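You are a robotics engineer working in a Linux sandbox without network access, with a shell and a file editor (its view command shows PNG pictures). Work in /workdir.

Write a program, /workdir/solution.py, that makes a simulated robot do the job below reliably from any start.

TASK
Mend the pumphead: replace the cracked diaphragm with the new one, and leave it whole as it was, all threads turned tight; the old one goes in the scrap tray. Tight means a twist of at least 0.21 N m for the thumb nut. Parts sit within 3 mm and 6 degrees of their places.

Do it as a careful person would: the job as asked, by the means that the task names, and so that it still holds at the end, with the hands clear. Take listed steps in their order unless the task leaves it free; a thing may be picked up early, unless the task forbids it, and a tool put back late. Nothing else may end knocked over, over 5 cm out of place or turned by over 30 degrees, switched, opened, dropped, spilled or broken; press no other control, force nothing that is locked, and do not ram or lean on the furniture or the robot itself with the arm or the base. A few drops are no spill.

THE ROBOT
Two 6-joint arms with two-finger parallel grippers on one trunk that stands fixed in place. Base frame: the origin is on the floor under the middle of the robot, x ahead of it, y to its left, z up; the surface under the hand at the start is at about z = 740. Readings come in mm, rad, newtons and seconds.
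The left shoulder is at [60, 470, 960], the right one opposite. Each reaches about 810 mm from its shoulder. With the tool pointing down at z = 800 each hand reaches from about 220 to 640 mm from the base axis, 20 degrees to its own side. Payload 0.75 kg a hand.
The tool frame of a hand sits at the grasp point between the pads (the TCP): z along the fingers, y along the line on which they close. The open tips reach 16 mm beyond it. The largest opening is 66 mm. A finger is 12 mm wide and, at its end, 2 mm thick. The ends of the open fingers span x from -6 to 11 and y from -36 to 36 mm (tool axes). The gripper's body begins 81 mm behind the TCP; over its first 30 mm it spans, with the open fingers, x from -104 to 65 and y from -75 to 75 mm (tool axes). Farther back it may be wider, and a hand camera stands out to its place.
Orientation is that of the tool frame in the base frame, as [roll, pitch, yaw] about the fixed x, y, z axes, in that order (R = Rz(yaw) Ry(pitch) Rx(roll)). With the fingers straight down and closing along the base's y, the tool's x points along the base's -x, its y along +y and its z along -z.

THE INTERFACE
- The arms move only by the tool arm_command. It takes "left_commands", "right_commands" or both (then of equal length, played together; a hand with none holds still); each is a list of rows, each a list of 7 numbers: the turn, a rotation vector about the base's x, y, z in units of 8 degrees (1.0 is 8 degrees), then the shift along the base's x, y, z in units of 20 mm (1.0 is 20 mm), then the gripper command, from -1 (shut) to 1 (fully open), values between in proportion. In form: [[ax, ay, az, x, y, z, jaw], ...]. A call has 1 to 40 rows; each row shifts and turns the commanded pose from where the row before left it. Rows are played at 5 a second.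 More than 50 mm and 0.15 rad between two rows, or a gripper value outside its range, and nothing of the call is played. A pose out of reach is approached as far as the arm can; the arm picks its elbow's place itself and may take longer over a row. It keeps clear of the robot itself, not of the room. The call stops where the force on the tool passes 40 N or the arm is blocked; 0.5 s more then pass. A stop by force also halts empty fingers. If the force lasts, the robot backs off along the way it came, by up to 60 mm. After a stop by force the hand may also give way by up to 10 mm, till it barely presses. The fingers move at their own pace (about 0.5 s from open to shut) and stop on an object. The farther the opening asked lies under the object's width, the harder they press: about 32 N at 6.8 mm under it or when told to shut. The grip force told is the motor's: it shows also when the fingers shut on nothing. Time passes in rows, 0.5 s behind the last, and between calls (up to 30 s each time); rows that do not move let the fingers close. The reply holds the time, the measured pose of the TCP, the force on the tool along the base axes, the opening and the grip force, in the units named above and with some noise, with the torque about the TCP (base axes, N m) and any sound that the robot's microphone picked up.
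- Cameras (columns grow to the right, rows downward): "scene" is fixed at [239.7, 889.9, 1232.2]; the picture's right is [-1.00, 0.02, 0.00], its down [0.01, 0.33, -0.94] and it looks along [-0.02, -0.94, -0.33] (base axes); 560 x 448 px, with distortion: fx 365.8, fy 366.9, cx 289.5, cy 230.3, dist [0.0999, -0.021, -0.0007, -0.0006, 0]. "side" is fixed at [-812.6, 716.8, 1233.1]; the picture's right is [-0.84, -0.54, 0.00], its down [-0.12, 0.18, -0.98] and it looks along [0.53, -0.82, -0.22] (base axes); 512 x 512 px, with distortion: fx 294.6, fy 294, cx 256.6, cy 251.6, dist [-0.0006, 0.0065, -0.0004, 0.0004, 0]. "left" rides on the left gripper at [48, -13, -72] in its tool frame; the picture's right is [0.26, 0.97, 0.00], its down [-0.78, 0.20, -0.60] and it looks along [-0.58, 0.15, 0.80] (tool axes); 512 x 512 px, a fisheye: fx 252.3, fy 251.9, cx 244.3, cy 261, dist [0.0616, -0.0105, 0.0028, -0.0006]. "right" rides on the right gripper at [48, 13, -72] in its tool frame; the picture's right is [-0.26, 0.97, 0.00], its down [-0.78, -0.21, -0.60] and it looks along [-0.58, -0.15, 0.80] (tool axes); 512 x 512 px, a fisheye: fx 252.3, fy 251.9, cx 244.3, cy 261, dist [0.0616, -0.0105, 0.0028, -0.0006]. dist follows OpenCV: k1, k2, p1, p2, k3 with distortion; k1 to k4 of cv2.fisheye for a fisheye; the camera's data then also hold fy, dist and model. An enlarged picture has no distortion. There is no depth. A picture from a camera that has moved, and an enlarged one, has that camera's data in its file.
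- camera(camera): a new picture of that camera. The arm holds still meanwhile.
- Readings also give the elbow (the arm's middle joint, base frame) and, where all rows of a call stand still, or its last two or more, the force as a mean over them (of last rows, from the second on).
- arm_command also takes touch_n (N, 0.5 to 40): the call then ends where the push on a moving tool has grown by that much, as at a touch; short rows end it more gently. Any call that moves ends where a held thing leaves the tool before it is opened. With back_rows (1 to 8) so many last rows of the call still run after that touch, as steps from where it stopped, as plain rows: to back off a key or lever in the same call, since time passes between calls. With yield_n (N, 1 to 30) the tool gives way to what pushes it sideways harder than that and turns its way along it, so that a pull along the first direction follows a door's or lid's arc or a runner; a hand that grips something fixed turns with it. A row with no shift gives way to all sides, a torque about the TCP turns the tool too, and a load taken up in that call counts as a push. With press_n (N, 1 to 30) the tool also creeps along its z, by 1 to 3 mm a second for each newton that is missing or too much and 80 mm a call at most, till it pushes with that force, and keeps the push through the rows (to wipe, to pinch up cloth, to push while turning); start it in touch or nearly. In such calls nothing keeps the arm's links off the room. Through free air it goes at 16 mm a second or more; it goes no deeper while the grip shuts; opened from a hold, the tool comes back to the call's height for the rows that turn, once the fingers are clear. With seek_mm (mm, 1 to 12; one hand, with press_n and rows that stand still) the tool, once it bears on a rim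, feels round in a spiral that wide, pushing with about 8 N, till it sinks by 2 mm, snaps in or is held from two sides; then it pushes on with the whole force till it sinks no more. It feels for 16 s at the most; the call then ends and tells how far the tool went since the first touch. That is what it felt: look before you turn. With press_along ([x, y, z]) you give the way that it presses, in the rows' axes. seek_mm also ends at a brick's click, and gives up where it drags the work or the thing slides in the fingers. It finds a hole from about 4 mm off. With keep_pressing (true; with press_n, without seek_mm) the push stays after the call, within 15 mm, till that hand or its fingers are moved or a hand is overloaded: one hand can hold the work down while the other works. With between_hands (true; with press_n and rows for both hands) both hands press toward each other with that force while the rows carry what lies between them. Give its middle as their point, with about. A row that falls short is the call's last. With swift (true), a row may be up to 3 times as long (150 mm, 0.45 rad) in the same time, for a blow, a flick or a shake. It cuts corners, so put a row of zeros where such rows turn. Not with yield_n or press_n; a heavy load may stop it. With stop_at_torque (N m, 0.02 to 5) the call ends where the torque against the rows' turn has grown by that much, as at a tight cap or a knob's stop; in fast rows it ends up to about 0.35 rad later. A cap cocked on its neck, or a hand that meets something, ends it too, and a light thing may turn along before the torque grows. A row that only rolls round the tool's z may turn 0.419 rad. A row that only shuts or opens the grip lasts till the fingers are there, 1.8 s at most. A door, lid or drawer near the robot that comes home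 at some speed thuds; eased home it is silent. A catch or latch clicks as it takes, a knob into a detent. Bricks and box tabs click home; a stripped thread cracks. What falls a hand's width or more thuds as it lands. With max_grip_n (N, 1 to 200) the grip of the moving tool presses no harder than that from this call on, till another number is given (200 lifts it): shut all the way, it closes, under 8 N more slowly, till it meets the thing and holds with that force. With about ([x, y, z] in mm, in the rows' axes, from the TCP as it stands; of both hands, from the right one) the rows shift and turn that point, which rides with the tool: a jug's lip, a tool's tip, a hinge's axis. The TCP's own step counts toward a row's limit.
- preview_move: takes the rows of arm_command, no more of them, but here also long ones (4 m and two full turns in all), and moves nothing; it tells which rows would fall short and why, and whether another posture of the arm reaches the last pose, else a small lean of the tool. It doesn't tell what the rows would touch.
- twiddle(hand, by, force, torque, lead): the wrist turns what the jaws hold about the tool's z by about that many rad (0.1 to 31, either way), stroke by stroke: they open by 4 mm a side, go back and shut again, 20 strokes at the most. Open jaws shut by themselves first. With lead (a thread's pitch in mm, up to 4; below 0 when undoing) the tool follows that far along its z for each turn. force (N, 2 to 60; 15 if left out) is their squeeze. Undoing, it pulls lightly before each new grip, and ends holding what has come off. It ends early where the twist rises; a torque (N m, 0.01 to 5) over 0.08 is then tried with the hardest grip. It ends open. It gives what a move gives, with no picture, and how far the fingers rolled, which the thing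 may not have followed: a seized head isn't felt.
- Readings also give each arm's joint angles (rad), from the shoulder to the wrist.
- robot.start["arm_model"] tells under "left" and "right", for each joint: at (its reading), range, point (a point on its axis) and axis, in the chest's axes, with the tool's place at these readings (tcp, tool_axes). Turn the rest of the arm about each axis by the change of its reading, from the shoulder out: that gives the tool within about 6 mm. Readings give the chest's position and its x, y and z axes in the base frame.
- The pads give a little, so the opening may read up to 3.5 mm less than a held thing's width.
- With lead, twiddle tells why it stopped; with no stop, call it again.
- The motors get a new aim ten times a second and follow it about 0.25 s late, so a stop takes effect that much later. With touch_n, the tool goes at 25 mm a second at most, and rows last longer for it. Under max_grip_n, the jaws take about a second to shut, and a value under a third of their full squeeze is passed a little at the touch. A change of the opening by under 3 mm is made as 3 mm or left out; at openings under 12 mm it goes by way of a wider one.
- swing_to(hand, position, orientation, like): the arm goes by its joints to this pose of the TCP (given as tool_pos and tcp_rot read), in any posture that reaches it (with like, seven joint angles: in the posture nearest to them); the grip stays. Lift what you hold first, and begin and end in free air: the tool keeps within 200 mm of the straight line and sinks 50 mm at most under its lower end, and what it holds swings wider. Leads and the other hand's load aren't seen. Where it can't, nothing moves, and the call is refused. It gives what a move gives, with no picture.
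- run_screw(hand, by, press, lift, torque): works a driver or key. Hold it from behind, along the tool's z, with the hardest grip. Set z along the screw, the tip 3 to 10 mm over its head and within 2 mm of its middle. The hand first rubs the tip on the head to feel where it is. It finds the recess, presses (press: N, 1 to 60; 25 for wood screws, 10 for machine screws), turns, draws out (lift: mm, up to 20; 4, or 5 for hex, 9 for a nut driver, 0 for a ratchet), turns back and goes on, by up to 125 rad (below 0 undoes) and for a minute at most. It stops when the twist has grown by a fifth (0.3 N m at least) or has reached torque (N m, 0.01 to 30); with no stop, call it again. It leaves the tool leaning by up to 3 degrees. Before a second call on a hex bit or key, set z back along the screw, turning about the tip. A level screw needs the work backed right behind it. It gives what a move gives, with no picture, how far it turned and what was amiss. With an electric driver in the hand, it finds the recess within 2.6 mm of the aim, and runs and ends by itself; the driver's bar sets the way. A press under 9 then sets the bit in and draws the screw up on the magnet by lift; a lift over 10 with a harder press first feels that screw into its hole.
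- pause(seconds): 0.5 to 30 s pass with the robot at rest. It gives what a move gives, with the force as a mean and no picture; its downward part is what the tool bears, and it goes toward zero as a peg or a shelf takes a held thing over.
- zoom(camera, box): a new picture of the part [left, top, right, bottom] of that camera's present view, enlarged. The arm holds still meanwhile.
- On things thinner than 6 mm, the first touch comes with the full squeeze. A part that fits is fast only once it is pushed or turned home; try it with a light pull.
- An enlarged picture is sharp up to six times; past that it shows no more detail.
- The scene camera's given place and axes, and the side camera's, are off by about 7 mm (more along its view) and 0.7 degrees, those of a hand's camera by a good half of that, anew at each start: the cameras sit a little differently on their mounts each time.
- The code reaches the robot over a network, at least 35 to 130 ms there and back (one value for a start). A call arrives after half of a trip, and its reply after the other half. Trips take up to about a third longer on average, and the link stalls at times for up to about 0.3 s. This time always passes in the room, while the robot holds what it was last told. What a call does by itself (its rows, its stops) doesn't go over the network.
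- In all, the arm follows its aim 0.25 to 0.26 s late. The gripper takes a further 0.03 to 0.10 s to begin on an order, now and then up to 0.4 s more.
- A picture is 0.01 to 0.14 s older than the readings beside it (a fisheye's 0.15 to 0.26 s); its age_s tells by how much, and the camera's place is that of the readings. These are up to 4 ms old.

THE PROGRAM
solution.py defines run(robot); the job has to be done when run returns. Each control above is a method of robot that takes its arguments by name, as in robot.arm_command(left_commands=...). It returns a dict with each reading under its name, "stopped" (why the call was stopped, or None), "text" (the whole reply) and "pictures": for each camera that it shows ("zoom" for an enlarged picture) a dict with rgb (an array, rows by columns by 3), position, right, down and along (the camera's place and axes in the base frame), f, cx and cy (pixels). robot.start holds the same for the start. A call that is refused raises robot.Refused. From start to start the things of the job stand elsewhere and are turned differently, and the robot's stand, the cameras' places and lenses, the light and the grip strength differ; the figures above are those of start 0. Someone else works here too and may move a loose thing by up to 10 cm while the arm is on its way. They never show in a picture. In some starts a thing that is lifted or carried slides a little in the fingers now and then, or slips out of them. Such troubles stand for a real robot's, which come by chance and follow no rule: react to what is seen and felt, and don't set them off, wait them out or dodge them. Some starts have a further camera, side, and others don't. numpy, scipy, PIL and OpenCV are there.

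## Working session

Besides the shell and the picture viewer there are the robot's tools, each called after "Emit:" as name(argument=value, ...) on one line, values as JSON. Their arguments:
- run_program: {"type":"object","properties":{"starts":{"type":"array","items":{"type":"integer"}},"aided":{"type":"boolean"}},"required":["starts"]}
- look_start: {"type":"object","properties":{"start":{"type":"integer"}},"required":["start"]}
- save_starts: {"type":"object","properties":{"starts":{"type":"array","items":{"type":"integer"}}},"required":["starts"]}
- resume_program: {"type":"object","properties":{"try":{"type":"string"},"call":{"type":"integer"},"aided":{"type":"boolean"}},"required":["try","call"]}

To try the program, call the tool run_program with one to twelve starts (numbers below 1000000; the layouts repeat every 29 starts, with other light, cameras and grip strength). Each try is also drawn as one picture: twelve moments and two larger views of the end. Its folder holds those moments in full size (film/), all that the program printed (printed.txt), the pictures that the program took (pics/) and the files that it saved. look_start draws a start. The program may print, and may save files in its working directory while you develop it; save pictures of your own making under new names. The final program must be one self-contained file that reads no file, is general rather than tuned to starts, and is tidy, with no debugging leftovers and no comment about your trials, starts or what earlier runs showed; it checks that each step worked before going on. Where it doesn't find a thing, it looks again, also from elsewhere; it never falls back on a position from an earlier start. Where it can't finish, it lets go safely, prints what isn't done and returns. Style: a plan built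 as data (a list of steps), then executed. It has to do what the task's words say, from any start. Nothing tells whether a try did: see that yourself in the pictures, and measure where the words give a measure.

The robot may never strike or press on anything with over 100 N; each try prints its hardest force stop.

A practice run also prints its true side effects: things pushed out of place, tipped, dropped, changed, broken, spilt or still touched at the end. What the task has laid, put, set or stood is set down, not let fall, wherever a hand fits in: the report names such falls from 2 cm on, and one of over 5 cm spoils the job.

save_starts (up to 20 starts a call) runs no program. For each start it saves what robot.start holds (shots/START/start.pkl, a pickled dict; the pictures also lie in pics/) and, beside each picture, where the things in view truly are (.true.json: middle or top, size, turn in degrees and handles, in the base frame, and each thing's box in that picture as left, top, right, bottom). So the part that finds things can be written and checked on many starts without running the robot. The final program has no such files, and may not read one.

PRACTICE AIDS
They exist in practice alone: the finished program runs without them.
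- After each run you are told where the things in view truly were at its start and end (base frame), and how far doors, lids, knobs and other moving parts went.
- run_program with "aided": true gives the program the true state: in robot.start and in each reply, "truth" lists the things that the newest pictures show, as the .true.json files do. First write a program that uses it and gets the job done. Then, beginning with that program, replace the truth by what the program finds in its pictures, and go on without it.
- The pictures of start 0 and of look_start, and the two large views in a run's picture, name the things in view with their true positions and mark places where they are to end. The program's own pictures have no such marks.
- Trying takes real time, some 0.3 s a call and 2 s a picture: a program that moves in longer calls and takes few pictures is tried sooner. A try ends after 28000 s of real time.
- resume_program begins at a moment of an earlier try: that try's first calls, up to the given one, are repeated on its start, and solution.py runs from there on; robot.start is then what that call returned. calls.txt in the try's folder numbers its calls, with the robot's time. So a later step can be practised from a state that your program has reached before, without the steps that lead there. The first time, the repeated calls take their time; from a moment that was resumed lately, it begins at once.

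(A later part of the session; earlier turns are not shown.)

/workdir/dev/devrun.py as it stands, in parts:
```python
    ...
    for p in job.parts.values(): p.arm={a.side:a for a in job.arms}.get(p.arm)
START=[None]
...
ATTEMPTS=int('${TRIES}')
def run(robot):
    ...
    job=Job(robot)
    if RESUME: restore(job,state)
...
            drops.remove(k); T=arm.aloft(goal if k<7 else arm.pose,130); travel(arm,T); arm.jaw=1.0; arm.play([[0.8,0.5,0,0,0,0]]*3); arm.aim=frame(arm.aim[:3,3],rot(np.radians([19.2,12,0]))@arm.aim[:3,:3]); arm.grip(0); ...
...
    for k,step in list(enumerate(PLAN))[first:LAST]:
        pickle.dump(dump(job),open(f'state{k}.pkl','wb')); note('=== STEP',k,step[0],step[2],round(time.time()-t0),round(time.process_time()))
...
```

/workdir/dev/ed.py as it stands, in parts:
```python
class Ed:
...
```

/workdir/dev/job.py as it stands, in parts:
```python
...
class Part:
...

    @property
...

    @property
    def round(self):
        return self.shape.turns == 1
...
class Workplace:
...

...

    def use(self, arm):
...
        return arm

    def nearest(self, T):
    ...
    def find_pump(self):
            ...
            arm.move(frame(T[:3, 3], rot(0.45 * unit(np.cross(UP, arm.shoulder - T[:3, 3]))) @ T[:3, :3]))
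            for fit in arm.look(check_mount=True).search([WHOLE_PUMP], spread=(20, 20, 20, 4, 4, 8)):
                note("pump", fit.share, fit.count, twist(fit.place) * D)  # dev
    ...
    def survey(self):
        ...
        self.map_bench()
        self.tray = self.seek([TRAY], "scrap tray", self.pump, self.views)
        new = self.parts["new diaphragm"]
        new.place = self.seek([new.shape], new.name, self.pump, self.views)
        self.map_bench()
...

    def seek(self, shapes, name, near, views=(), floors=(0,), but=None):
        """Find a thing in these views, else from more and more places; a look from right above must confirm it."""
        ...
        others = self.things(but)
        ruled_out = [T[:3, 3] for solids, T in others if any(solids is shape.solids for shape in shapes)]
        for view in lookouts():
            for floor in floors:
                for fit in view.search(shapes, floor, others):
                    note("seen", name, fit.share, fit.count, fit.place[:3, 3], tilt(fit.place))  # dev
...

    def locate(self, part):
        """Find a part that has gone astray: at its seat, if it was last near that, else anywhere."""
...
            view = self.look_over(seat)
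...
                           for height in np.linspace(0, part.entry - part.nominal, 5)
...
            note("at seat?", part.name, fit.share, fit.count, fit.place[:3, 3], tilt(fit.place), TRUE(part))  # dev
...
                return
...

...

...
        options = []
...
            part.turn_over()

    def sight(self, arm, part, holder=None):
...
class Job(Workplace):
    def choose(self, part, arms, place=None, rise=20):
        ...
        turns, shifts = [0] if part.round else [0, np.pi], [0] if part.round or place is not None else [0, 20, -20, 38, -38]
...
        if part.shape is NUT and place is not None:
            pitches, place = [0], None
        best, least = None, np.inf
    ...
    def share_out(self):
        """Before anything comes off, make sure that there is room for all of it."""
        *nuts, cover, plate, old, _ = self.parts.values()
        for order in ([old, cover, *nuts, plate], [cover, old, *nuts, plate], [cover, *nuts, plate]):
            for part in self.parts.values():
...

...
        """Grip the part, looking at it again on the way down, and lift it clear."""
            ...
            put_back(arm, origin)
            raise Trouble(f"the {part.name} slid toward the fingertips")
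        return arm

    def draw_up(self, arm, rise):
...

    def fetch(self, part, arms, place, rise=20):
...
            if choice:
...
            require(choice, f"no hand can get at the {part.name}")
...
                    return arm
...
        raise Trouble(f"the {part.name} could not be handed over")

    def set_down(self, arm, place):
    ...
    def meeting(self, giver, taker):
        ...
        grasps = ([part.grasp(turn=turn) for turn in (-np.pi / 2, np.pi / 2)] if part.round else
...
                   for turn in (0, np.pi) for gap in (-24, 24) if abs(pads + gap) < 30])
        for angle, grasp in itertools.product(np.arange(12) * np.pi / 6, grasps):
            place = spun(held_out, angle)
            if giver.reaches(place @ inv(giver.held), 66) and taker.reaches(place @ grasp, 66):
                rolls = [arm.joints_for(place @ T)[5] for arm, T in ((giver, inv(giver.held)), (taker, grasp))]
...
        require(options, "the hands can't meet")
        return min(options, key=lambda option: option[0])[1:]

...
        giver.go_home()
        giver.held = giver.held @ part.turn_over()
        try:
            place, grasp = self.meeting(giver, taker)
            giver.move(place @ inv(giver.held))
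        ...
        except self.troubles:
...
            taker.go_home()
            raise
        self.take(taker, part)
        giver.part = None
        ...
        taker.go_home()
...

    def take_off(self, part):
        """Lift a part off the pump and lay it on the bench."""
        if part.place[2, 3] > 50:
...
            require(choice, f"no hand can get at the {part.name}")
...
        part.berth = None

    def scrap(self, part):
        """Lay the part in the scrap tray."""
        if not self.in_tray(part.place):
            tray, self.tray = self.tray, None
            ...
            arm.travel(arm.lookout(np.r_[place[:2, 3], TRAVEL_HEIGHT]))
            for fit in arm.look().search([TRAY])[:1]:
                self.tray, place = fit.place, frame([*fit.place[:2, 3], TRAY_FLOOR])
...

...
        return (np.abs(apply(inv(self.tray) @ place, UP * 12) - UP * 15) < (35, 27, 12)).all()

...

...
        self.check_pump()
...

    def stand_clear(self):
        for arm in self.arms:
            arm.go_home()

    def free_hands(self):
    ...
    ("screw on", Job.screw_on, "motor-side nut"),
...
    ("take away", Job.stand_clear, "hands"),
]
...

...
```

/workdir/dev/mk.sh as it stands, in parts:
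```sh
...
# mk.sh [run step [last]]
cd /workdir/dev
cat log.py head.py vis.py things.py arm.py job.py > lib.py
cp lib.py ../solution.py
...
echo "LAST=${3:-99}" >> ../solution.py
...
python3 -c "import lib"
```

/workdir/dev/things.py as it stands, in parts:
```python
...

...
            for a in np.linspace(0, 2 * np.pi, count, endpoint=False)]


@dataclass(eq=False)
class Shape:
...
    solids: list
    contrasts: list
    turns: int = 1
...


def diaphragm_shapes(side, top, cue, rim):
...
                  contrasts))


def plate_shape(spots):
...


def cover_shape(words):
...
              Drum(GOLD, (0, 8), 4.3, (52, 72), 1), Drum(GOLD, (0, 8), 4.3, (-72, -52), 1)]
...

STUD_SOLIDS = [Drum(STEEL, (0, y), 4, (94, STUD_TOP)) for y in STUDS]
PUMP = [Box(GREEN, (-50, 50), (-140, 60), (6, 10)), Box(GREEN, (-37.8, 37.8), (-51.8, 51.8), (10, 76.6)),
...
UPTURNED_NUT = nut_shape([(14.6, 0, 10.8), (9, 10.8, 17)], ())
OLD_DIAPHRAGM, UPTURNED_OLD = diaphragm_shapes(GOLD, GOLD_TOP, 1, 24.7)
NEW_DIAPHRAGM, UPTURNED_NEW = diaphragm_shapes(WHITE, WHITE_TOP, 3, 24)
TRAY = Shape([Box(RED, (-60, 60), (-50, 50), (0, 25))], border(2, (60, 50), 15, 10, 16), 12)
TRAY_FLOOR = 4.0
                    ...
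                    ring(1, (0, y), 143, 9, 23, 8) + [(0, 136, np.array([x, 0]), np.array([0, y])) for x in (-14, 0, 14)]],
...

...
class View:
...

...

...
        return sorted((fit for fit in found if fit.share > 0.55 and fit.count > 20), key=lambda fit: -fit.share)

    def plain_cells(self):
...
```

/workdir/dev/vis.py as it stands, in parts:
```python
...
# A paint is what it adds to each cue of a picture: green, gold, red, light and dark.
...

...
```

View /tmp/m.png

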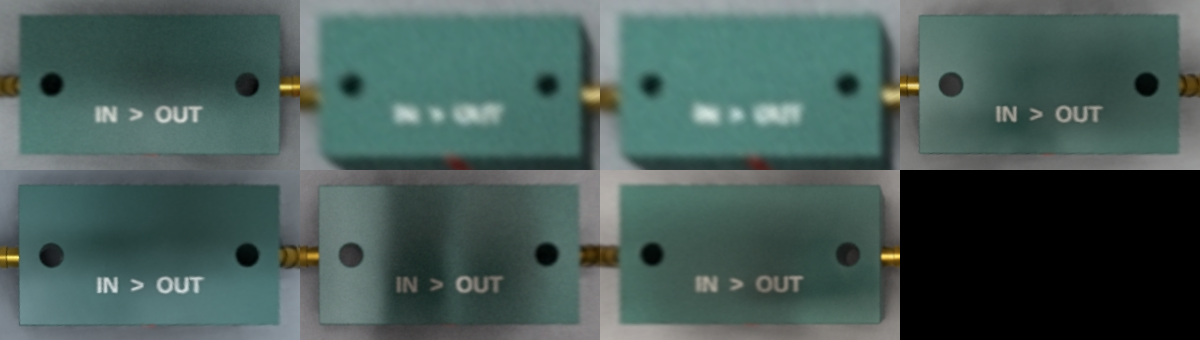

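```bash
cd /workdir/dev; cat > /tmp/p3.py <<'E'
import sys; sys.path.insert(0,'/workdir/dev')
from ed import Ed
with Ed('vis.py') as e:
    e.rep("""BENCH, GREEN, GOLD, GOLD_TOP, RED, WHITE, WHITE_TOP, STEEL, DARK, FINGER = range(10)
CUE = np.zeros((10, 5))
CUE[GREEN, 0] = CUE[GOLD, 1] = CUE[GOLD_TOP, 1] = CUE[RED, 2] = CUE[DARK, 4] = 1
CUE[[GOLD_TOP, WHITE, WHITE_TOP], 3] = 4, 5, 13""","""BENCH, GREEN, LETTERS, GOLD, GOLD_TOP, RED, WHITE, WHITE_TOP, STEEL, DARK, FINGER = range(11)
CUE = np.zeros((11, 5))
CUE[[GREEN, LETTERS], 0] = CUE[[GOLD, GOLD_TOP], 1] = CUE[RED, 2] = CUE[DARK, 4] = 1
CUE[[LETTERS, GOLD_TOP, WHITE, WHITE_TOP], 3] = 2, 4, 5, 13""")
with Ed('things.py') as e:
    a=e.s.index('@dataclass(eq=False)\nclass Shape'); b=e.s.index('STUD_SOLIDS =')
    e.s=e.s[:a]+'''def tipped(angle, middle, height, count=8):
    """Poses that lean to all sides, with the point so far up the thing's axis at this height."""
    return [frame(UP * height, rot(angle * np.array([np.cos(a), np.sin(a), 0]))) @ frame(UP * -middle)
            for a in np.linspace(0, 2 * np.pi, count, endpoint=False)]


@dataclass(eq=False)
class Shape:
    """A thing's solids, the contrasts that give it away and the poses besides the level one in which it may rest."""
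    solids: list
    contrasts: list
    turns: int = 1
    rests: tuple = ()
    sunk: list = None  # what shows of it in its seat
    afar: list = None  # what shows of it from high above


def diaphragm(side, top, cue, rim):
    """A diaphragm's shapes with its knob up and down."""
    knob = [Drum(side, (0, 0), 10, (13, 24.9)), Drum(top, (0, 0), 10, (24.9, 25))]
    contrasts = ring(cue, (0, 0), 12, 17, 30, 16)
    return (Shape([Drum(side, (0, 0), 24, (10, 13)), *knob], contrasts, rests=tipped(0.46, 12.5, 12.3),
                  sunk=[Drum(side, (0, 0), rim, (13, 13.1)), *knob]),
            Shape([Drum(side, (0, 0), 10, (0, 12)), Drum(side, (0, 0), 24, (12, 15)), Drum(STEEL, (0, 0), 2.8, (15, 25))],
                  contrasts))


def plate(spots):
    """The valve plate's shape with these valves and holes on its upper face."""
    mark = Box(RED, (-28.2, -28), (-3, 3), (0.5, 19.5))
    return Shape([Box(WHITE, (-28, 28), (-52, 52), (0, 20)), mark,
                  *[Drum(GOLD, (0, y), 8, (20, 20.2)) for y in spots if y not in STUDS]],
                 border(3, (28, 52), 16, 10, 14), 12, tipped(0.3, 10, 20, 4),
                 afar=[Box(STEEL, (-28, 28), (-52, 52), (0, 19.9)), Box(WHITE_TOP, (-28, 28), (-52, 52), (19.9, 20), False), mark,
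                       *[Drum(DARK, (0, y), 4.5 if y in STUDS else 9.5, (20, 20.1)) for y in spots]])


def cover(words):
    """The head cover's shape with words of these spans on its upper face."""
    solids = [Box(GREEN, (-28, 28), (-52, 52), (0.3, 16)), Box(RED, (-28.2, -28), (-3, 3), (0.5, 15.5)),
              Drum(GOLD, (0, 8), 4.3, (52, 72), 1), Drum(GOLD, (0, 8), 4.3, (-72, -52), 1)]
    return Shape(solids, border(0, (28, 52), 8, 7, 14) + ring(1, (0, 63), 8, 0, 16, 4) + ring(1, (0, -63), 8, 0, 16, 4),
                 12, tipped(0.3, 8, 18, 4), afar=solids + [Box(LETTERS, (-15.2, -8.6), span, (16, 16.1)) for span in words])


'''+e.s[b:]
    a=e.s.index('PLATE = Shape'); b=e.s.index('TRAY = Shape')
    e.s=e.s[:a]+'''PLATE, UPTURNED_PLATE = plate((15, -15, *STUDS)), plate(STUDS)
COVER, UPTURNED_COVER = cover([(12.5, 22), (-21, -2)]), cover([])
NUT, UPTURNED_NUT = (Shape(solids, ring(1, (0, 0), 12, 8, 22), rests=rests, afar=[*solids, Drum(DARK, (0, 0), 4, (17, 17.1))])
                     for solids, rests in [
    ([Drum(GOLD, (0, 0), 9, (0, 6.2)), Drum(GOLD, (0, 0), 14.6, (6.2, 16.9)), Drum(GOLD_TOP, (0, 0), 14.6, (16.9, 17))],
     tipped(np.pi / 2, 10, 14.6, 12)),
    ([Drum(GOLD, (0, 0), 14.6, (0, 10.7)), Drum(GOLD_TOP, (0, 0), 14.6, (10.7, 10.8)),
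      Drum(GOLD, (0, 0), 9, (10.8, 16.9)), Drum(GOLD_TOP, (0, 0), 9, (16.9, 17))], ())])
OLD_DIAPHRAGM, UPTURNED_OLD = diaphragm(GOLD, GOLD_TOP, 1, 24.7)
NEW_DIAPHRAGM, UPTURNED_NEW = diaphragm(WHITE, WHITE_TOP, 3, 24)
'''+e.s[b:]
    a=e.s.index('NUT, UPTURNED_NUT = '); b=e.s.index('OLD_DIAPHRAGM, UPTURNED_OLD')
    e.s=e.s[:a]+'''NUT = nut([(9, 0, 6.2), (14.6, 6.2, 17)], tipped(np.pi / 2, 10, 14.6, 12))
UPTURNED_NUT = nut([(14.6, 0, 10.8), (9, 10.8, 17)], ())
'''+e.s[b:]
    e.rep('''STUD_SOLIDS = ''','''def nut(tiers, rests):
    """The thumb nut's shape; each tier has a radius, a bottom and a top."""
    solids = [solid for radius, low, high in tiers for solid in
              (Drum(GOLD, (0, 0), radius, (low, high - 0.1)), Drum(GOLD_TOP, (0, 0), radius, (high - 0.1, high)))]
    return Shape(solids, ring(1, (0, 0), 12, 8, 22), rests=rests, afar=[*solids, Drum(DARK, (0, 0), 4, (17, 17.1))])


STUD_SOLIDS = ''')
    for n in ('nut','cover','plate','diaphragm'):
        e.s=e.s.replace(f'def {n}(',f'def {n}_shape(').replace(f'= {n}(',f'= {n}_shape(').replace(f', {n}(',f', {n}_shape(')
    e.s=e.s.replace('diaphragm_shape','diaphragm_shapes')
    e.rep("18, (np.eye(4), frame(R=rot(UP * np.pi))))","18, [frame(R=rot(UP * np.pi))])")
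    e.fn('search','''    def resting(self, shape, guess, others=(), spread=(8, 8, 3, 1.5, 1.5, 6)):
        """The best fit of the shape near a level pose on the floor, in whichever way it may rest there."""
        solids = shape.afar or shape.solids
        fit = best_fit(self.fit(solids, guess @ rest, spread, others) for rest in (np.eye(4), *shape.rests))
        return self.fit(solids, fit.place, (4, 4, 2, 6, 6, 3), others)

    def search(self, shapes, floor=0.0, others=(), **options):
        """Every good fit of a thing that lies on the floor and has one of these shapes, the best first."""
        found = [best_fit(self.resting(shape, T, others, **options) for shape in shapes)
                 for T in self.candidates(shapes[0], floor)]
        return sorted((fit for fit in found if fit.share > 0.55 and fit.count > 20), key=lambda fit: -fit.share)
''')
with Ed('job.py') as e:
    e.rep(".search(WHOLE_PUMP,",".search([WHOLE_PUMP],")
    e.rep("self.seek(TRAY,","self.seek([TRAY],",2)
    e.rep(".search(TRAY)",".search([TRAY])")
    e.rep("self.seek(new.shape,","self.seek([new.shape],")
    e.rep("def seek(self, shape,","def seek(self, shapes,")
    e.rep("if solids is shape.solids]","if any(solids is shape.solids for shape in shapes)]")
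    e.rep(".search(shape, floor",".search(shapes, floor",2)
    e.fn('locate','''    def locate(self, part):
        """Find a part that has gone astray: at its seat, if it was last near that, else anywhere."""
        seat = self.pump @ part.seat
        if np.linalg.norm((part.place - seat)[:2, 3]) < 60 and not part.upturned:
            view = self.look_over(seat)
            fit = best_fit(view.fit(solids, raised(seat, height), (6, 6, 6, 6, 6, 6), self.things(part))
                           for height in np.linspace(0, part.entry - part.nominal, 5)
                           for solids in (part.shape.solids, part.shape.afar or part.shape.sunk))
            note("at seat?", part.name, fit.share, fit.count, fit.place[:3, 3], tilt(fit.place), TRUE(part))  # dev
            if fit.share > 0.62 and fit.count > 20:
                part.place, part.astray = fit.place, False
                part.seated = np.linalg.norm((fit.place - seat)[:2, 3]) < 3.5 and tilt(fit.place) < 8
                return
        part.seated = False
        self.examine(part, self.seek(part.shapes, part.name, part.place, floors=(0, part.nominal), but=part))

    def look_at(self, T, side, height=TRAVEL_HEIGHT):
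        """A slanted look at a place, from the side that this vector points to."""
        T = frame(side) @ T
        return self.look_over(T, np.clip(turn_between(self.nearest(T).shoulder - T[:3, 3], side, UP), -2.6, 2.6), height)

    def examine(self, part, place):
        """Tell from four sides which way up and which way round the part lies."""
        middle = apply(place, UP * part.height / 2)
        floor = frame([*middle[:2], max(middle[2] - part.height, 0) if tilt(place) > 12 else place[2, 3]], level(place)[:3, :3])
        views = [self.look_at(floor, 75 * spun(floor, k * np.pi / 2)[:3, 0]) for k in range(4)]
        options = []
        for shape, turn in itertools.product(part.shapes, [0] if part.round else [0, np.pi]):
            fits = [view.resting(shape, spun(floor, turn), self.things(part)) for view in views]
            options.append((sum(fit.count * (1 - 0.4 / fit.share) for fit in fits if fit.count), shape, best_fit(fits).place))
        note("examine", part.name, part.upturned, [(round(o[0]), round(tilt(o[2]))) for o in options], TRUE(part))  # dev
        _, shape, part.place = max(options, key=lambda option: option[0])
        part.astray = False
        if shape is not part.shape:
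            part.turn_over()
''')
    e.rep('''    @property
    def round(self):''','''    @property
    def shapes(self):
        return self.shape, self.other_side[0]

    @property
    def round(self):''')
    e.rep("""        if part.shape is NUT and place is not None:
""","""        if tilt(part.place) > 60:
            pitches = np.radians([40, -40, 48, -48, 56, -56])
        if part.shape is NUT and place is not None:
""")
    e.fn('fetch','''    def fetch(self, part, arms, place, rise=20):
        """Get the part into a hand that can lay it at the place, turning it over or handing it over if need be."""
        wanted = arms[0] if len(arms) == 1 else self.nearest(place)
        for _ in range(4):
            choice = not part.upturned and self.choose(part, arms, place, rise)
            if choice:
                return self.pick(part, *choice)
            choice = (part.upturned and self.choose(part, [self.other(wanted)])) or self.choose(part, self.arms)
            require(choice, f"no hand can get at the {part.name}")
            arm = self.pick(part, *choice)
            if part.upturned:
                arm = self.turn_over(arm)
                if not part.round and self.cost(arm, place @ inv(arm.held), part, rise) < np.inf:
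                    return arm
            self.put_aside(arm, [wanted])
        raise Trouble(f"the {part.name} could not be handed over")
''')
    e.rep("def pick(self, arm, part, grasp):","def pick(self, part, arm, grasp):")
    e.rep("""            raise Trouble(f"the {part.name} slid toward the fingertips")
""","""            raise Trouble(f"the {part.name} slid toward the fingertips")
        return arm
""")
    e.fn('use','''    def other(self, arm):
        return self.arms[arm is self.arms[0]]

    def use(self, arm):
        self.other(arm).go_home()
        return arm
''')
    e.rep("""                  [part.grasp(0, turn, pads + gap) for turn in (0, np.pi) for gap in (-24, 24) if abs(pads + gap) < 30])
        for angle, grasp in itertools.product(np.arange(12) * np.pi / 6, grasps):
""","""                  [part.grasp(pitch, turn, pads + gap) for pitch in np.radians([0, 12, -12, 24, -24])
                   for turn in (0, np.pi) for gap in (-24, 24) if abs(pads + gap) < 30])
        for angle, grasp in itertools.product(np.arange(12) * np.pi / 6, grasps):
""")
    e.rep("""                options.append((2 * max(np.abs(rolls).max() - 2.3, 0) - (place @ grasp)[2, 0], place, grasp))
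""","""                seating = min(self.cost(taker, self.pump @ part.seat @ grasp, part, self.way_out(part), 3), 50)
                options.append((20 * max(np.abs(rolls).max() - 2.3, 0) - 10 * (place @ grasp)[2, 0]
                                + 0.4 * tilt(-grasp) + seating * (not part.round), place, grasp))
""")
    e.rep('''    def turn_over(self, part):
        """Pick the part up, pass it to the other hand, which takes it from the other side, and lay it down."""
        giver = self.fetch(part, self.arms, None)
        taker = self.arms[giver is self.arms[0]]
''','''    def turn_over(self, giver):
        """Pass the held part to the other hand, which takes it from the other side."""
        part, taker = giver.part, self.other(giver)
''')
    e.rep("        self.put_aside(taker, [taker])\n","        return taker\n")
    e.rep("""            giver.held = giver.held @ part.turn_over()
            raise
""","""            giver.held, part.place = giver.held @ part.turn_over(), None
            part.astray = False
            taker.grip(66)
            taker.go_home()
            raise
""")
    e.fn('take_off','''    def take_off(self, part):
        """Lift a part off the pump and lay it on the bench."""
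        if part.place[2, 3] > 50:
            choice = self.choose(part, [part.arm]) or self.choose(part, self.arms)
            require(choice, f"no hand can get at the {part.name}")
            self.put_aside(self.pick(part, *choice))
        part.berth = None
''')
    e.fn('stand_clear','''    def inspect(self):
        """Look whether the head is whole with its red marks in line, and the old diaphragm in the tray."""
        *nuts, cover, plate, old, _ = self.parts.values()
        self.check_pump()
        views = [self.look_at(self.pump, rot(UP * turn) @ self.pump[:3, 0] * -100, 230) for turn in (0.4, -0.4)]
        for part in (plate, cover):
            mark = apply(part.place, [[[-28, y, z] for y in range(-5, 6) for z in range(4, 14)]])
            note("mark", part.name, [sample(view.pic.red, view.pic.project(apply(inv(view.camera), mark))).mean() for view in views])  # dev
            require(any(sample(view.pic.red, view.pic.project(apply(inv(view.camera), mark))).mean() > 0.15 for view in views),
                    f"the red mark of the {part.name} is not in line")
        fits = self.look_over(self.tray).search(old.shapes, TRAY_FLOOR, self.things(old))
        note("in tray", [(fit.share, fit.count, self.in_tray(fit.place)) for fit in fits])  # dev
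        require(any(self.in_tray(fit.place) for fit in fits), f"the {old.name} does not show in the tray")

    def stand_clear(self):
        for arm in self.arms:
            arm.go_home()
''')
    e.rep("self.in_tray(part)","self.in_tray(part.place)",2)
    e.rep("""    def in_tray(self, part):
        return (np.abs(apply(inv(self.tray) @ part.place, UP * 12)""","""    def in_tray(self, place):
        return (np.abs(apply(inv(self.tray) @ place, UP * 12)""")
    e.rep("*nuts, cover, plate, old, _ = self.parts.values()\n        self.check_pump()","*_, cover, plate, old, _ = self.parts.values()\n        self.check_pump()")
    e.rep('''    ("take away", Job''','''    ("inspect", Job.inspect, "finished work"),
    ("take away", Job''')
    e.rep("ATTEMPTS = 6","ATTEMPTS = 8")
with Ed('devrun.py') as e:
    e.rep("    if RESUME: restore(job,state)\n","""    if RESUME: restore(job,state)
    drops=list(DROPS[int(robot.start['left_tool_pos'][0]*10)%len(DROPS)]); travel=Arm.travel
    def dropping(arm,goal):
        if arm.part and k in drops and np.linalg.norm((goal-arm.pose)[:2,3])>60:
            drops.remove(k); T=arm.aloft(goal if k<7 else arm.pose,130); travel(arm,T); arm.jaw=1.0; arm.play([[0.8,0.5,0,0,0,0]]*3); arm.aim=frame(arm.aim[:3,3],rot(np.radians([19.2,12,0]))@arm.aim[:3,:3]); arm.grip(0); raise Trouble('TEST DROP')
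        travel(arm,goal)
    Arm.travel=dropping
""")
    e.rep("START=[None]\n","START=[None]\nDROPS=${DROPS}\n")
with Ed('mk.sh') as e:
    e.rep('sed "s/','sed "s/\\${DROPS}/${DROPS:-[[]]}/; s/')
E
python3 /tmp/p3.py && ./mk.sh; cat > t52.py <<'E'
from ov import *
from multiprocessing import Pool
S={'thumb nut':(17,[NUT,UPTURNED_NUT]),'head cover':(16,[COVER,UPTURNED_COVER]),'valve plate':(20,[PLATE,UPTURNED_PLATE])}
def work(run):
    L,K=looks(run); o=np.r_[[t for t in L[0][3]['truth'] if t['name']=='head cover'][0]['centre'][:2],740]; res=[]; n={}
    for k in K:
        if k[3][2,3]<180 or k[4] is None or k[0]<50 or 'look_over' not in k[1]: continue
        for name,(h,H) in S.items():
            tr=truth_at(L,k[0],name)
            if run=='024_start15' and 283<k[0]<500 and 'cover' in name: tr=[(np.array([320,-104,748]),-115,180)]
            for c,y,t in tr:
                c=c-o
                if c[2]<20 and np.linalg.norm((c-k[3][:3,3])[:2])<160 and n.get((name,t),0)<4:
                    n[name,t]=n.get((name,t),0)+1
                    v=view_of(k); t0=time.time(); F=v.search(H,0,[(PUMP,np.eye(4))]); t0=time.time()-t0
                    T=frame(c-UP*h/2,rot(UP*np.radians(y+90)))
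                    fs=[v.resting(s,spun(T,a),[(PUMP,np.eye(4))]) for s in H for a in ([0] if 'nut' in name else [0,np.pi])]
                    res.append(f"{name} {t} {run[2:]}:{k[0]} {t0:.0f}s "+' '.join(f'{f.share:.2f}/{np.linalg.norm((f.place-T)[:3,3]):.0f}/{tilt(f.place):.0f}' for f in F)+' | '+' '.join(f'{f.count*(1-.4/max(f.share,.01)):.0f}' for f in fs))
    return res
if __name__=='__main__':
    print('\n'.join(sorted(sum(Pool(2).map(work,[r.split('/')[-1] for r in glob.glob('/workdir/runs/02[346]*')]),[]))))
E
OMP_NUM_THREADS=1 python3 t52.py | sed 's/_start/s/; s/thumb //' | awk '!/nut 0/ || NR%2'
```

```text
head cover 0 4s10:361 1s 0.97/1/1 | 155 78 120 100
head cover 0 4s20:450 0s  | 83 61 71 83
head cover 0 4s20:469 1s 0.87/1/0 | 100 40 66 62
head cover 0 4s20:502 0s  | 92 65 76 88
head cover 0 4s20:521 1s 0.88/1/0 | 99 37 66 59
head cover 180 4s15:290 0s  | 81 91 103 113
head cover 180 4s15:293 1s 0.93/1/3 | 68 72 90 94
head cover 180 4s15:296 1s 0.98/2/1 | 99 94 121 116
nut 0 3s1:297 2s 0.88/235/1 0.88/1/1 0.58/257/91 | 45 35
nut 0 3s1:342 2s 0.88/1/1 | 49 42
nut 0 3s2:349 1s 0.74/1/1 0.59/474/1 | 34 20
nut 0 3s2:355 1s  | -15 -31
nut 0 3s4:738 2s 1.00/568/90 | 9 5
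nut 0 3s5:347 2s 0.88/242/1 0.67/558/3 | 5 -5
nut 0 3s5:350 3s 0.89/242/1 0.58/562/3 | 2 -4
nut 0 3s6:245 2s 0.89/144/87 0.61/3/2 0.60/476/2 0.57/410/92 | 12 2
nut 0 3s6:712 2s 0.79/3/1 0.57/398/91 | 38 21
nut 0 4s10:338 2s 0.81/3/0 0.64/493/4 | 40 32
nut 0 4s10:369 2s 0.79/3/0 0.67/494/3 | 36 30
nut 0 4s12:676 2s 0.98/3/0 0.85/433/1 0.74/406/5 | 58 47
nut 0 4s20:348 2s 0.87/1/1 | 49 37
nut 0 4s20:437 2s 0.89/301/2 0.87/1/1 0.64/285/91 0.56/425/90 0.55/220/89 | 45 33
nut 0 4s26:385 2s 0.85/583/89 0.75/497/3 0.55/499/2 | 29 19
nut 0 4s7:356 2s 0.75/4/1 0.72/82/0 | 31 19
nut 0 4s7:359 2s 0.73/4/1 0.64/82/1 | 26 15
nut 0 4s9:371 2s 0.77/563/4 | -16 -34
nut 0 4s9:384 2s 0.75/3/4 0.67/544/2 0.56/493/91 | 28 36
nut 0 6s13:483 2s 0.83/3/1 0.81/76/2 | 43 33
nut 0 6s13:489 1s 0.78/4/1 0.58/77/1 | 34 24
nut 0 6s20:491 1s 0.92/81/5 0.81/4/0 | 40 30
nut 0 6s20:497 1s 0.70/81/1 0.56/523/88 | 9 -0
nut 180 6s13:483 2s 0.83/80/1 0.81/4/2 | 33 49
nut 180 6s13:486 1s 0.79/81/4 | -20 -31
nut 180 6s13:489 1s 0.78/80/1 0.58/2/1 | 16 18
nut 180 6s20:491 1s 0.92/3/5 0.81/82/0 | 36 53
nut 180 6s20:494 1s 0.71/82/1 0.70/3/1 | 22 31
nut 180 6s20:497 1s 0.70/3/1 0.56/452/88 | 27 23
valve plate 0 3s2:346 3s 0.59/398/14 | 106 103 79 75
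valve plate 0 3s2:349 3s 1.00/1/1 | 123 113 95 86
valve plate 0 3s2:352 3s 0.94/1/1 | 115 108 93 92
valve plate 0 3s2:355 3s 0.96/0/2 | 156 143 134 123
valve plate 0 3s5:347 3s 0.65/252/6 | 101 78 79 60
valve plate 0 3s5:350 3s 0.65/250/6 | 100 78 78 59
valve plate 0 3s6:373 3s  | 85 75 62 52
valve plate 0 3s6:376 3s  | 81 68 61 50
valve plate 0 4s20:441 3s 0.98/1/1 | 114 113 87 85
valve plate 0 4s20:444 3s 0.99/1/0 0.88/400/17 | 119 119 92 92
valve plate 0 4s20:447 3s 0.97/1/0 | 124 120 100 92
valve plate 0 4s20:450 3s 0.99/1/0 | 129 119 103 92
```

```bash
cd /workdir/dev && ls -la && wc -l head.py vis.py things.py arm.py job.py devrun.py log.py && cat mk.sh && cat devrun.py && cat log.py
```

```text
total 476
drwxr-xr-x 2 agent agent  4096 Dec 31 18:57 .
drwxr-xr-x 7 agent agent  4096 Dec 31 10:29 ..
-rw-r--r-- 1 agent agent 15530 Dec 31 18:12 arm.py
-rw-r--r-- 1 agent agent  2763 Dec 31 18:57 devrun.py
-rw-r--r-- 1 agent agent  1918 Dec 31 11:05 dims.py
-rw-r--r-- 1 agent agent  1803 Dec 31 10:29 e1.py
-rw-r--r-- 1 agent agent  1370 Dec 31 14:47 e10.py
-rw-r--r-- 1 agent agent   985 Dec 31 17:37 e11.py
-rw-r--r-- 1 agent agent   725 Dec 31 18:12 e12.py
-rw-r--r-- 1 agent agent   677 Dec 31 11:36 e2.py
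-rw-r--r-- 1 agent agent  5253 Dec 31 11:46 e3.py
-rw-r--r-- 1 agent agent  5739 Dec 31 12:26 e4.py
-rw-r--r-- 1 agent agent   895 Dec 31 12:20 e5.py
-rw-r--r-- 1 agent agent  3910 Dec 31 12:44 e6.py
-rw-r--r-- 1 agent agent  1224 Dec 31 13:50 e7.py
-rw-r--r-- 1 agent agent   819 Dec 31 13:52 e8.py
-rw-r--r-- 1 agent agent  1378 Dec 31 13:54 e9.py
-rw-r--r-- 1 agent agent   729 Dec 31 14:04 ed.py
-rw-r--r-- 1 agent agent   360 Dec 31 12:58 head.py
-rw-r--r-- 1 agent agent 45837 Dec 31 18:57 job.py
-rw-r--r-- 1 agent agent   531 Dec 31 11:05 kin.py
-rw-r--r-- 1 agent agent 92017 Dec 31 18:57 lib.py
-rw-r--r-- 1 agent agent  2001 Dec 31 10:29 lib0.py
-rw-r--r-- 1 agent agent  1780 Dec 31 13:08 log.py
-rwxr-xr-x 1 agent agent   443 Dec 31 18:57 mk.sh
-rwxr-xr-x 1 agent agent    99 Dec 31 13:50 mke.sh
-rw-r--r-- 1 agent agent  1987 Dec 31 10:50 model.py
-rw-r--r-- 1 agent agent  1527 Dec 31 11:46 model2.py
-rw-r--r-- 1 agent agent   963 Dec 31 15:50 mp.py
-rwxr-xr-x 1 agent agent   294 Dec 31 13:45 nt.sh
-rw-r--r-- 1 agent agent   896 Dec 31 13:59 ov.py
-rw-r--r-- 1 agent agent   491 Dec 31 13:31 rd.py
-rw-r--r-- 1 agent agent  1079 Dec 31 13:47 rj.py
-rw-r--r-- 1 agent agent  1753 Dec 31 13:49 rk.py
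-rw-r--r-- 1 agent agent  1004 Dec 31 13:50 rl.py
-rw-r--r-- 1 agent agent  1694 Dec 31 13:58 rm.py
-rw-r--r-- 1 agent agent   365 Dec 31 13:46 sh.py
-rw-r--r-- 1 agent agent  1186 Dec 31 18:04 sl.py
-rw-r--r-- 1 agent agent  1060 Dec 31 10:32 t1.py
-rw-r--r-- 1 agent agent  1024 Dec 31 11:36 t10.py
-rw-r--r-- 1 agent agent  2766 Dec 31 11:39 t11.py
-rw-r--r-- 1 agent agent  1088 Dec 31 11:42 t12.py
-rw-r--r-- 1 agent agent   383 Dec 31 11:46 t13.py
-rw-r--r-- 1 agent agent   426 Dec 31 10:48 t2.py
-rw-r--r-- 1 agent agent   764 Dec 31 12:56 t20.py
-rw-r--r-- 1 agent agent  1352 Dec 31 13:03 t21.py
-rw-r--r-- 1 agent agent  2511 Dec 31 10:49 t3.py
-rw-r--r-- 1 agent agent  1207 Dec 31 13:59 t30.py
-rw-r--r-- 1 agent agent  1477 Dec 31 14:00 t31.py
-rw-r--r-- 1 agent agent   448 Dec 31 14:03 t32.py
-rw-r--r-- 1 agent agent   911 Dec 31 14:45 t33.py
-rw-r--r-- 1 agent agent   355 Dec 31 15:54 t34.py
-rw-r--r-- 1 agent agent  1481 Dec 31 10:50 t4.py
-rw-r--r-- 1 agent agent   710 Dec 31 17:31 t40.py
-rw-r--r-- 1 agent agent   708 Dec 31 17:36 t41.py
-rw-r--r-- 1 agent agent   615 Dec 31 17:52 t42.py
-rw-r--r-- 1 agent agent  1012 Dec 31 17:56 t43.py
-rw-r--r-- 1 agent agent  2095 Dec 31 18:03 t44.py
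-rw-r--r-- 1 agent agent   380 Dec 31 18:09 t45.py
-rw-r--r-- 1 agent agent   403 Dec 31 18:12 t46.py
-rw-r--r-- 1 agent agent   411 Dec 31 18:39 t47.py
-rw-r--r-- 1 agent agent   693 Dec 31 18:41 t48.py
-rw-r--r-- 1 agent agent  1702 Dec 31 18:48 t49.py
-rw-r--r-- 1 agent agent   425 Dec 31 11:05 t5.py
-rw-r--r-- 1 agent agent  1931 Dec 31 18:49 t50.py
-rw-r--r-- 1 agent agent   780 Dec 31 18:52 t51.py
-rw-r--r-- 1 agent agent  1490 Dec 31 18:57 t52.py
-rw-r--r-- 1 agent agent  2252 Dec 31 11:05 t6.py
-rw-r--r-- 1 agent agent   357 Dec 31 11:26 t7.py
-rw-r--r-- 1 agent agent  1493 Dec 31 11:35 t8.py
-rw-r--r-- 1 agent agent  1596 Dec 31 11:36 t9.py
-rwxr-xr-x 1 agent agent   441 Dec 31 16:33 tb.sh
-rw-r--r-- 1 agent agent 11950 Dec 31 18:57 things.py
-rw-r--r-- 1 agent agent   363 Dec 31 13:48 tr.py
-rw-r--r-- 1 agent agent  1203 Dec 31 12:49 util.py
-rw-r--r-- 1 agent agent 13808 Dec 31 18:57 vis.py
   12 head.py
  318 vis.py
  212 things.py
  309 arm.py
  873 job.py
   45 devrun.py
   31 log.py
 1800 total
#!/bin/bash
# mk.sh [run step [last]]
cd /workdir/dev
cat log.py head.py vis.py things.py arm.py job.py > lib.py
cp lib.py ../solution.py
if [ -n "$2" ]; then echo "RESUME=('$1',$2)"; grep "=== STEP $2 " ../runs/$1/notes.txt >&2; else echo "RESUME=None"; fi >> ../solution.py
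echo "LAST=${3:-99}" >> ../solution.py
sed "s/\${DROPS}/${DROPS:-[[]]}/; s/\${TRIES}/${TRIES:-2}/" devrun.py | tee -a ../solution.py >> lib.py
python3 -c "import lib"


SHAPES={k:v for k,v in globals().items() if isinstance(v,Shape)}
def dump(job):
    d={k:v for k,v in vars(job).items() if k not in('arms','parts','views','troubles')}
    d['arms']=[{k:(v.name if isinstance(v,Part) else v) for k,v in vars(a).items() if k!='robot'} for a in job.arms]
    d['parts']={n:{k:(v.side if isinstance(v,Arm) else v) for k,v in vars(p).items() if k not in('shape','other_side')} for n,p in job.parts.items()}; d['origin']=ORIGIN[0]; d['start']={k:v for k,v in START[0].items()}
    return d
def restore(job,d):
    d=copy.deepcopy(d); ORIGIN[0]=d.pop('origin'); d.pop('start')
    for q,p in zip(job.parts.values(),d.pop('parts').values()): p.pop('name'); vars(q).update(p)
    for a,s in zip(job.arms,d.pop('arms')): 
        if s['axes'][5]@s['tool'][:3,2]>0:
            s['axes'][5]*=-1; s['zero'][5]*=-1; s['q'][5]*=-1; s['errors'][11]*=-1
            for v in s['pump_views']:
                if v[0] is not s['q']: v[0][5]*=-1
        vars(a).update(s); a.part=a.part and job.parts[a.part]
    vars(job).update(d)
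    for p in job.parts.values(): p.arm={a.side:a for a in job.arms}.get(p.arm)
START=[None]
DROPS=${DROPS}
ATTEMPTS=int('${TRIES}')
def run(robot):
    robot=Log(robot); first=0; t0=time.time()
    if RESUME:
        first,state=RESUME[1],pickle.load(open(f'/workdir/runs/{RESUME[0]}/state{RESUME[1]}.pkl','rb')); robot.start=state['start']
    elif truth('head cover'): ORIGIN[0]=np.r_[truth('head cover')[0][0][:2],740]
    START[0]=dict(robot.start); START[0]['pictures']={k:v for k,v in robot.start['pictures'].items() if k in('left','right')}
    job=Job(robot)
    if RESUME: restore(job,state)
    drops=list(DROPS[int(robot.start['left_tool_pos'][0]*10)%len(DROPS)]); travel=Arm.travel
    def dropping(arm,goal):
        if arm.part and k in drops and np.linalg.norm((goal-arm.pose)[:2,3])>60:
            drops.remove(k); T=arm.aloft(goal if k<7 else arm.pose,130); travel(arm,T); arm.jaw=1.0; arm.play([[0.8,0.5,0,0,0,0]]*3); arm.aim=frame(arm.aim[:3,3],rot(np.radians([19.2,12,0]))@arm.aim[:3,:3]); arm.grip(0); raise Trouble('TEST DROP')
        travel(arm,goal)
    Arm.travel=dropping
    for k,step in list(enumerate(PLAN))[first:LAST]:
        pickle.dump(dump(job),open(f'state{k}.pkl','wb')); note('=== STEP',k,step[0],step[2],round(time.time()-t0),round(time.process_time()))
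        try:
            if 'carry_out' in globals():
                if not carry_out(job,step): print('GAVE UP',step[0],step[2]); return
            else: step[1](job,*([job.parts[step[2]]] if step[2] else []))
        except Exception as e:
            note(traceback.format_exc()); print('FAILED',step[0],step[2],repr(e)); return
    note('=== END',round(time.time()-t0),round(time.process_time())); print('DONE')
import numpy as np, pickle, cv2, time
class Log:
    def __init__(s,robot):
        s.r=robot; s.start=robot.start; s.Refused=robot.Refused; s.f=open('log.pkl','wb'); s.t=open('notes.txt','w'); s.n=0; s.truth=[]; s.put('start',{},robot.start)
        global LOG; LOG=s
    def put(s,name,kw,r):
        q=dict(r); q['pictures']={c:{**{k:v for k,v in p.items() if k!='rgb'},'png':cv2.imencode('.png',p['rgb'])[1]} for c,p in r.get('pictures',{}).items()}
        pickle.dump((s.n,name,kw,q),s.f); s.f.flush()
        if r.get('truth'): s.truth=r['truth']
        extra=[l for l in r['text'].split('\n') if not l.startswith(('left_','right_','chest','time','stops so far','stopped')) and 'joints allow' not in l]
        if name not in('camera','zoom') and (extra or r['stopped']): note('  >>',name,{k:v for k,v in kw.items() if 'commands' not in k},r['stopped'],extra)
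    def __getattr__(s,name):
        def f(**kw):
            r=getattr(s.r,name)(**kw); s.n+=1; s.put(name,kw,r); return r
        return f
LOG=None
np.set_printoptions(precision=2,suppress=True,linewidth=200)
def note(*a):
    if LOG: print(LOG.n,*[round(float(x),2) if isinstance(x,(float,np.floating)) else x for x in a],file=LOG.t,flush=True)
def keep(name,obj):
    if LOG: pickle.dump((LOG.n,name,None,obj),LOG.f)
def truth(name):
    return [(t['centre'],t['yaw'],t['tilt']) for t in LOG.truth if name in t['name'] and 'centre' in t]
import sys,copy,traceback
D=np.r_[1,1,1,57.3,57.3,57.3]
def WHO(): return sys._getframe(2).f_code.co_name+'<'+sys._getframe(3).f_code.co_name
ORIGIN=[None]
def TRUE(part):
    if ORIGIN[0] is None: return ''
    n='nut' if 'nut' in part.name else part.name
    return 'true '+' '.join(f'{np.rint(np.array(c)-ORIGIN[0]).astype(int)} y{y:.0f} t{t}' for c,y,t in truth(n))
```

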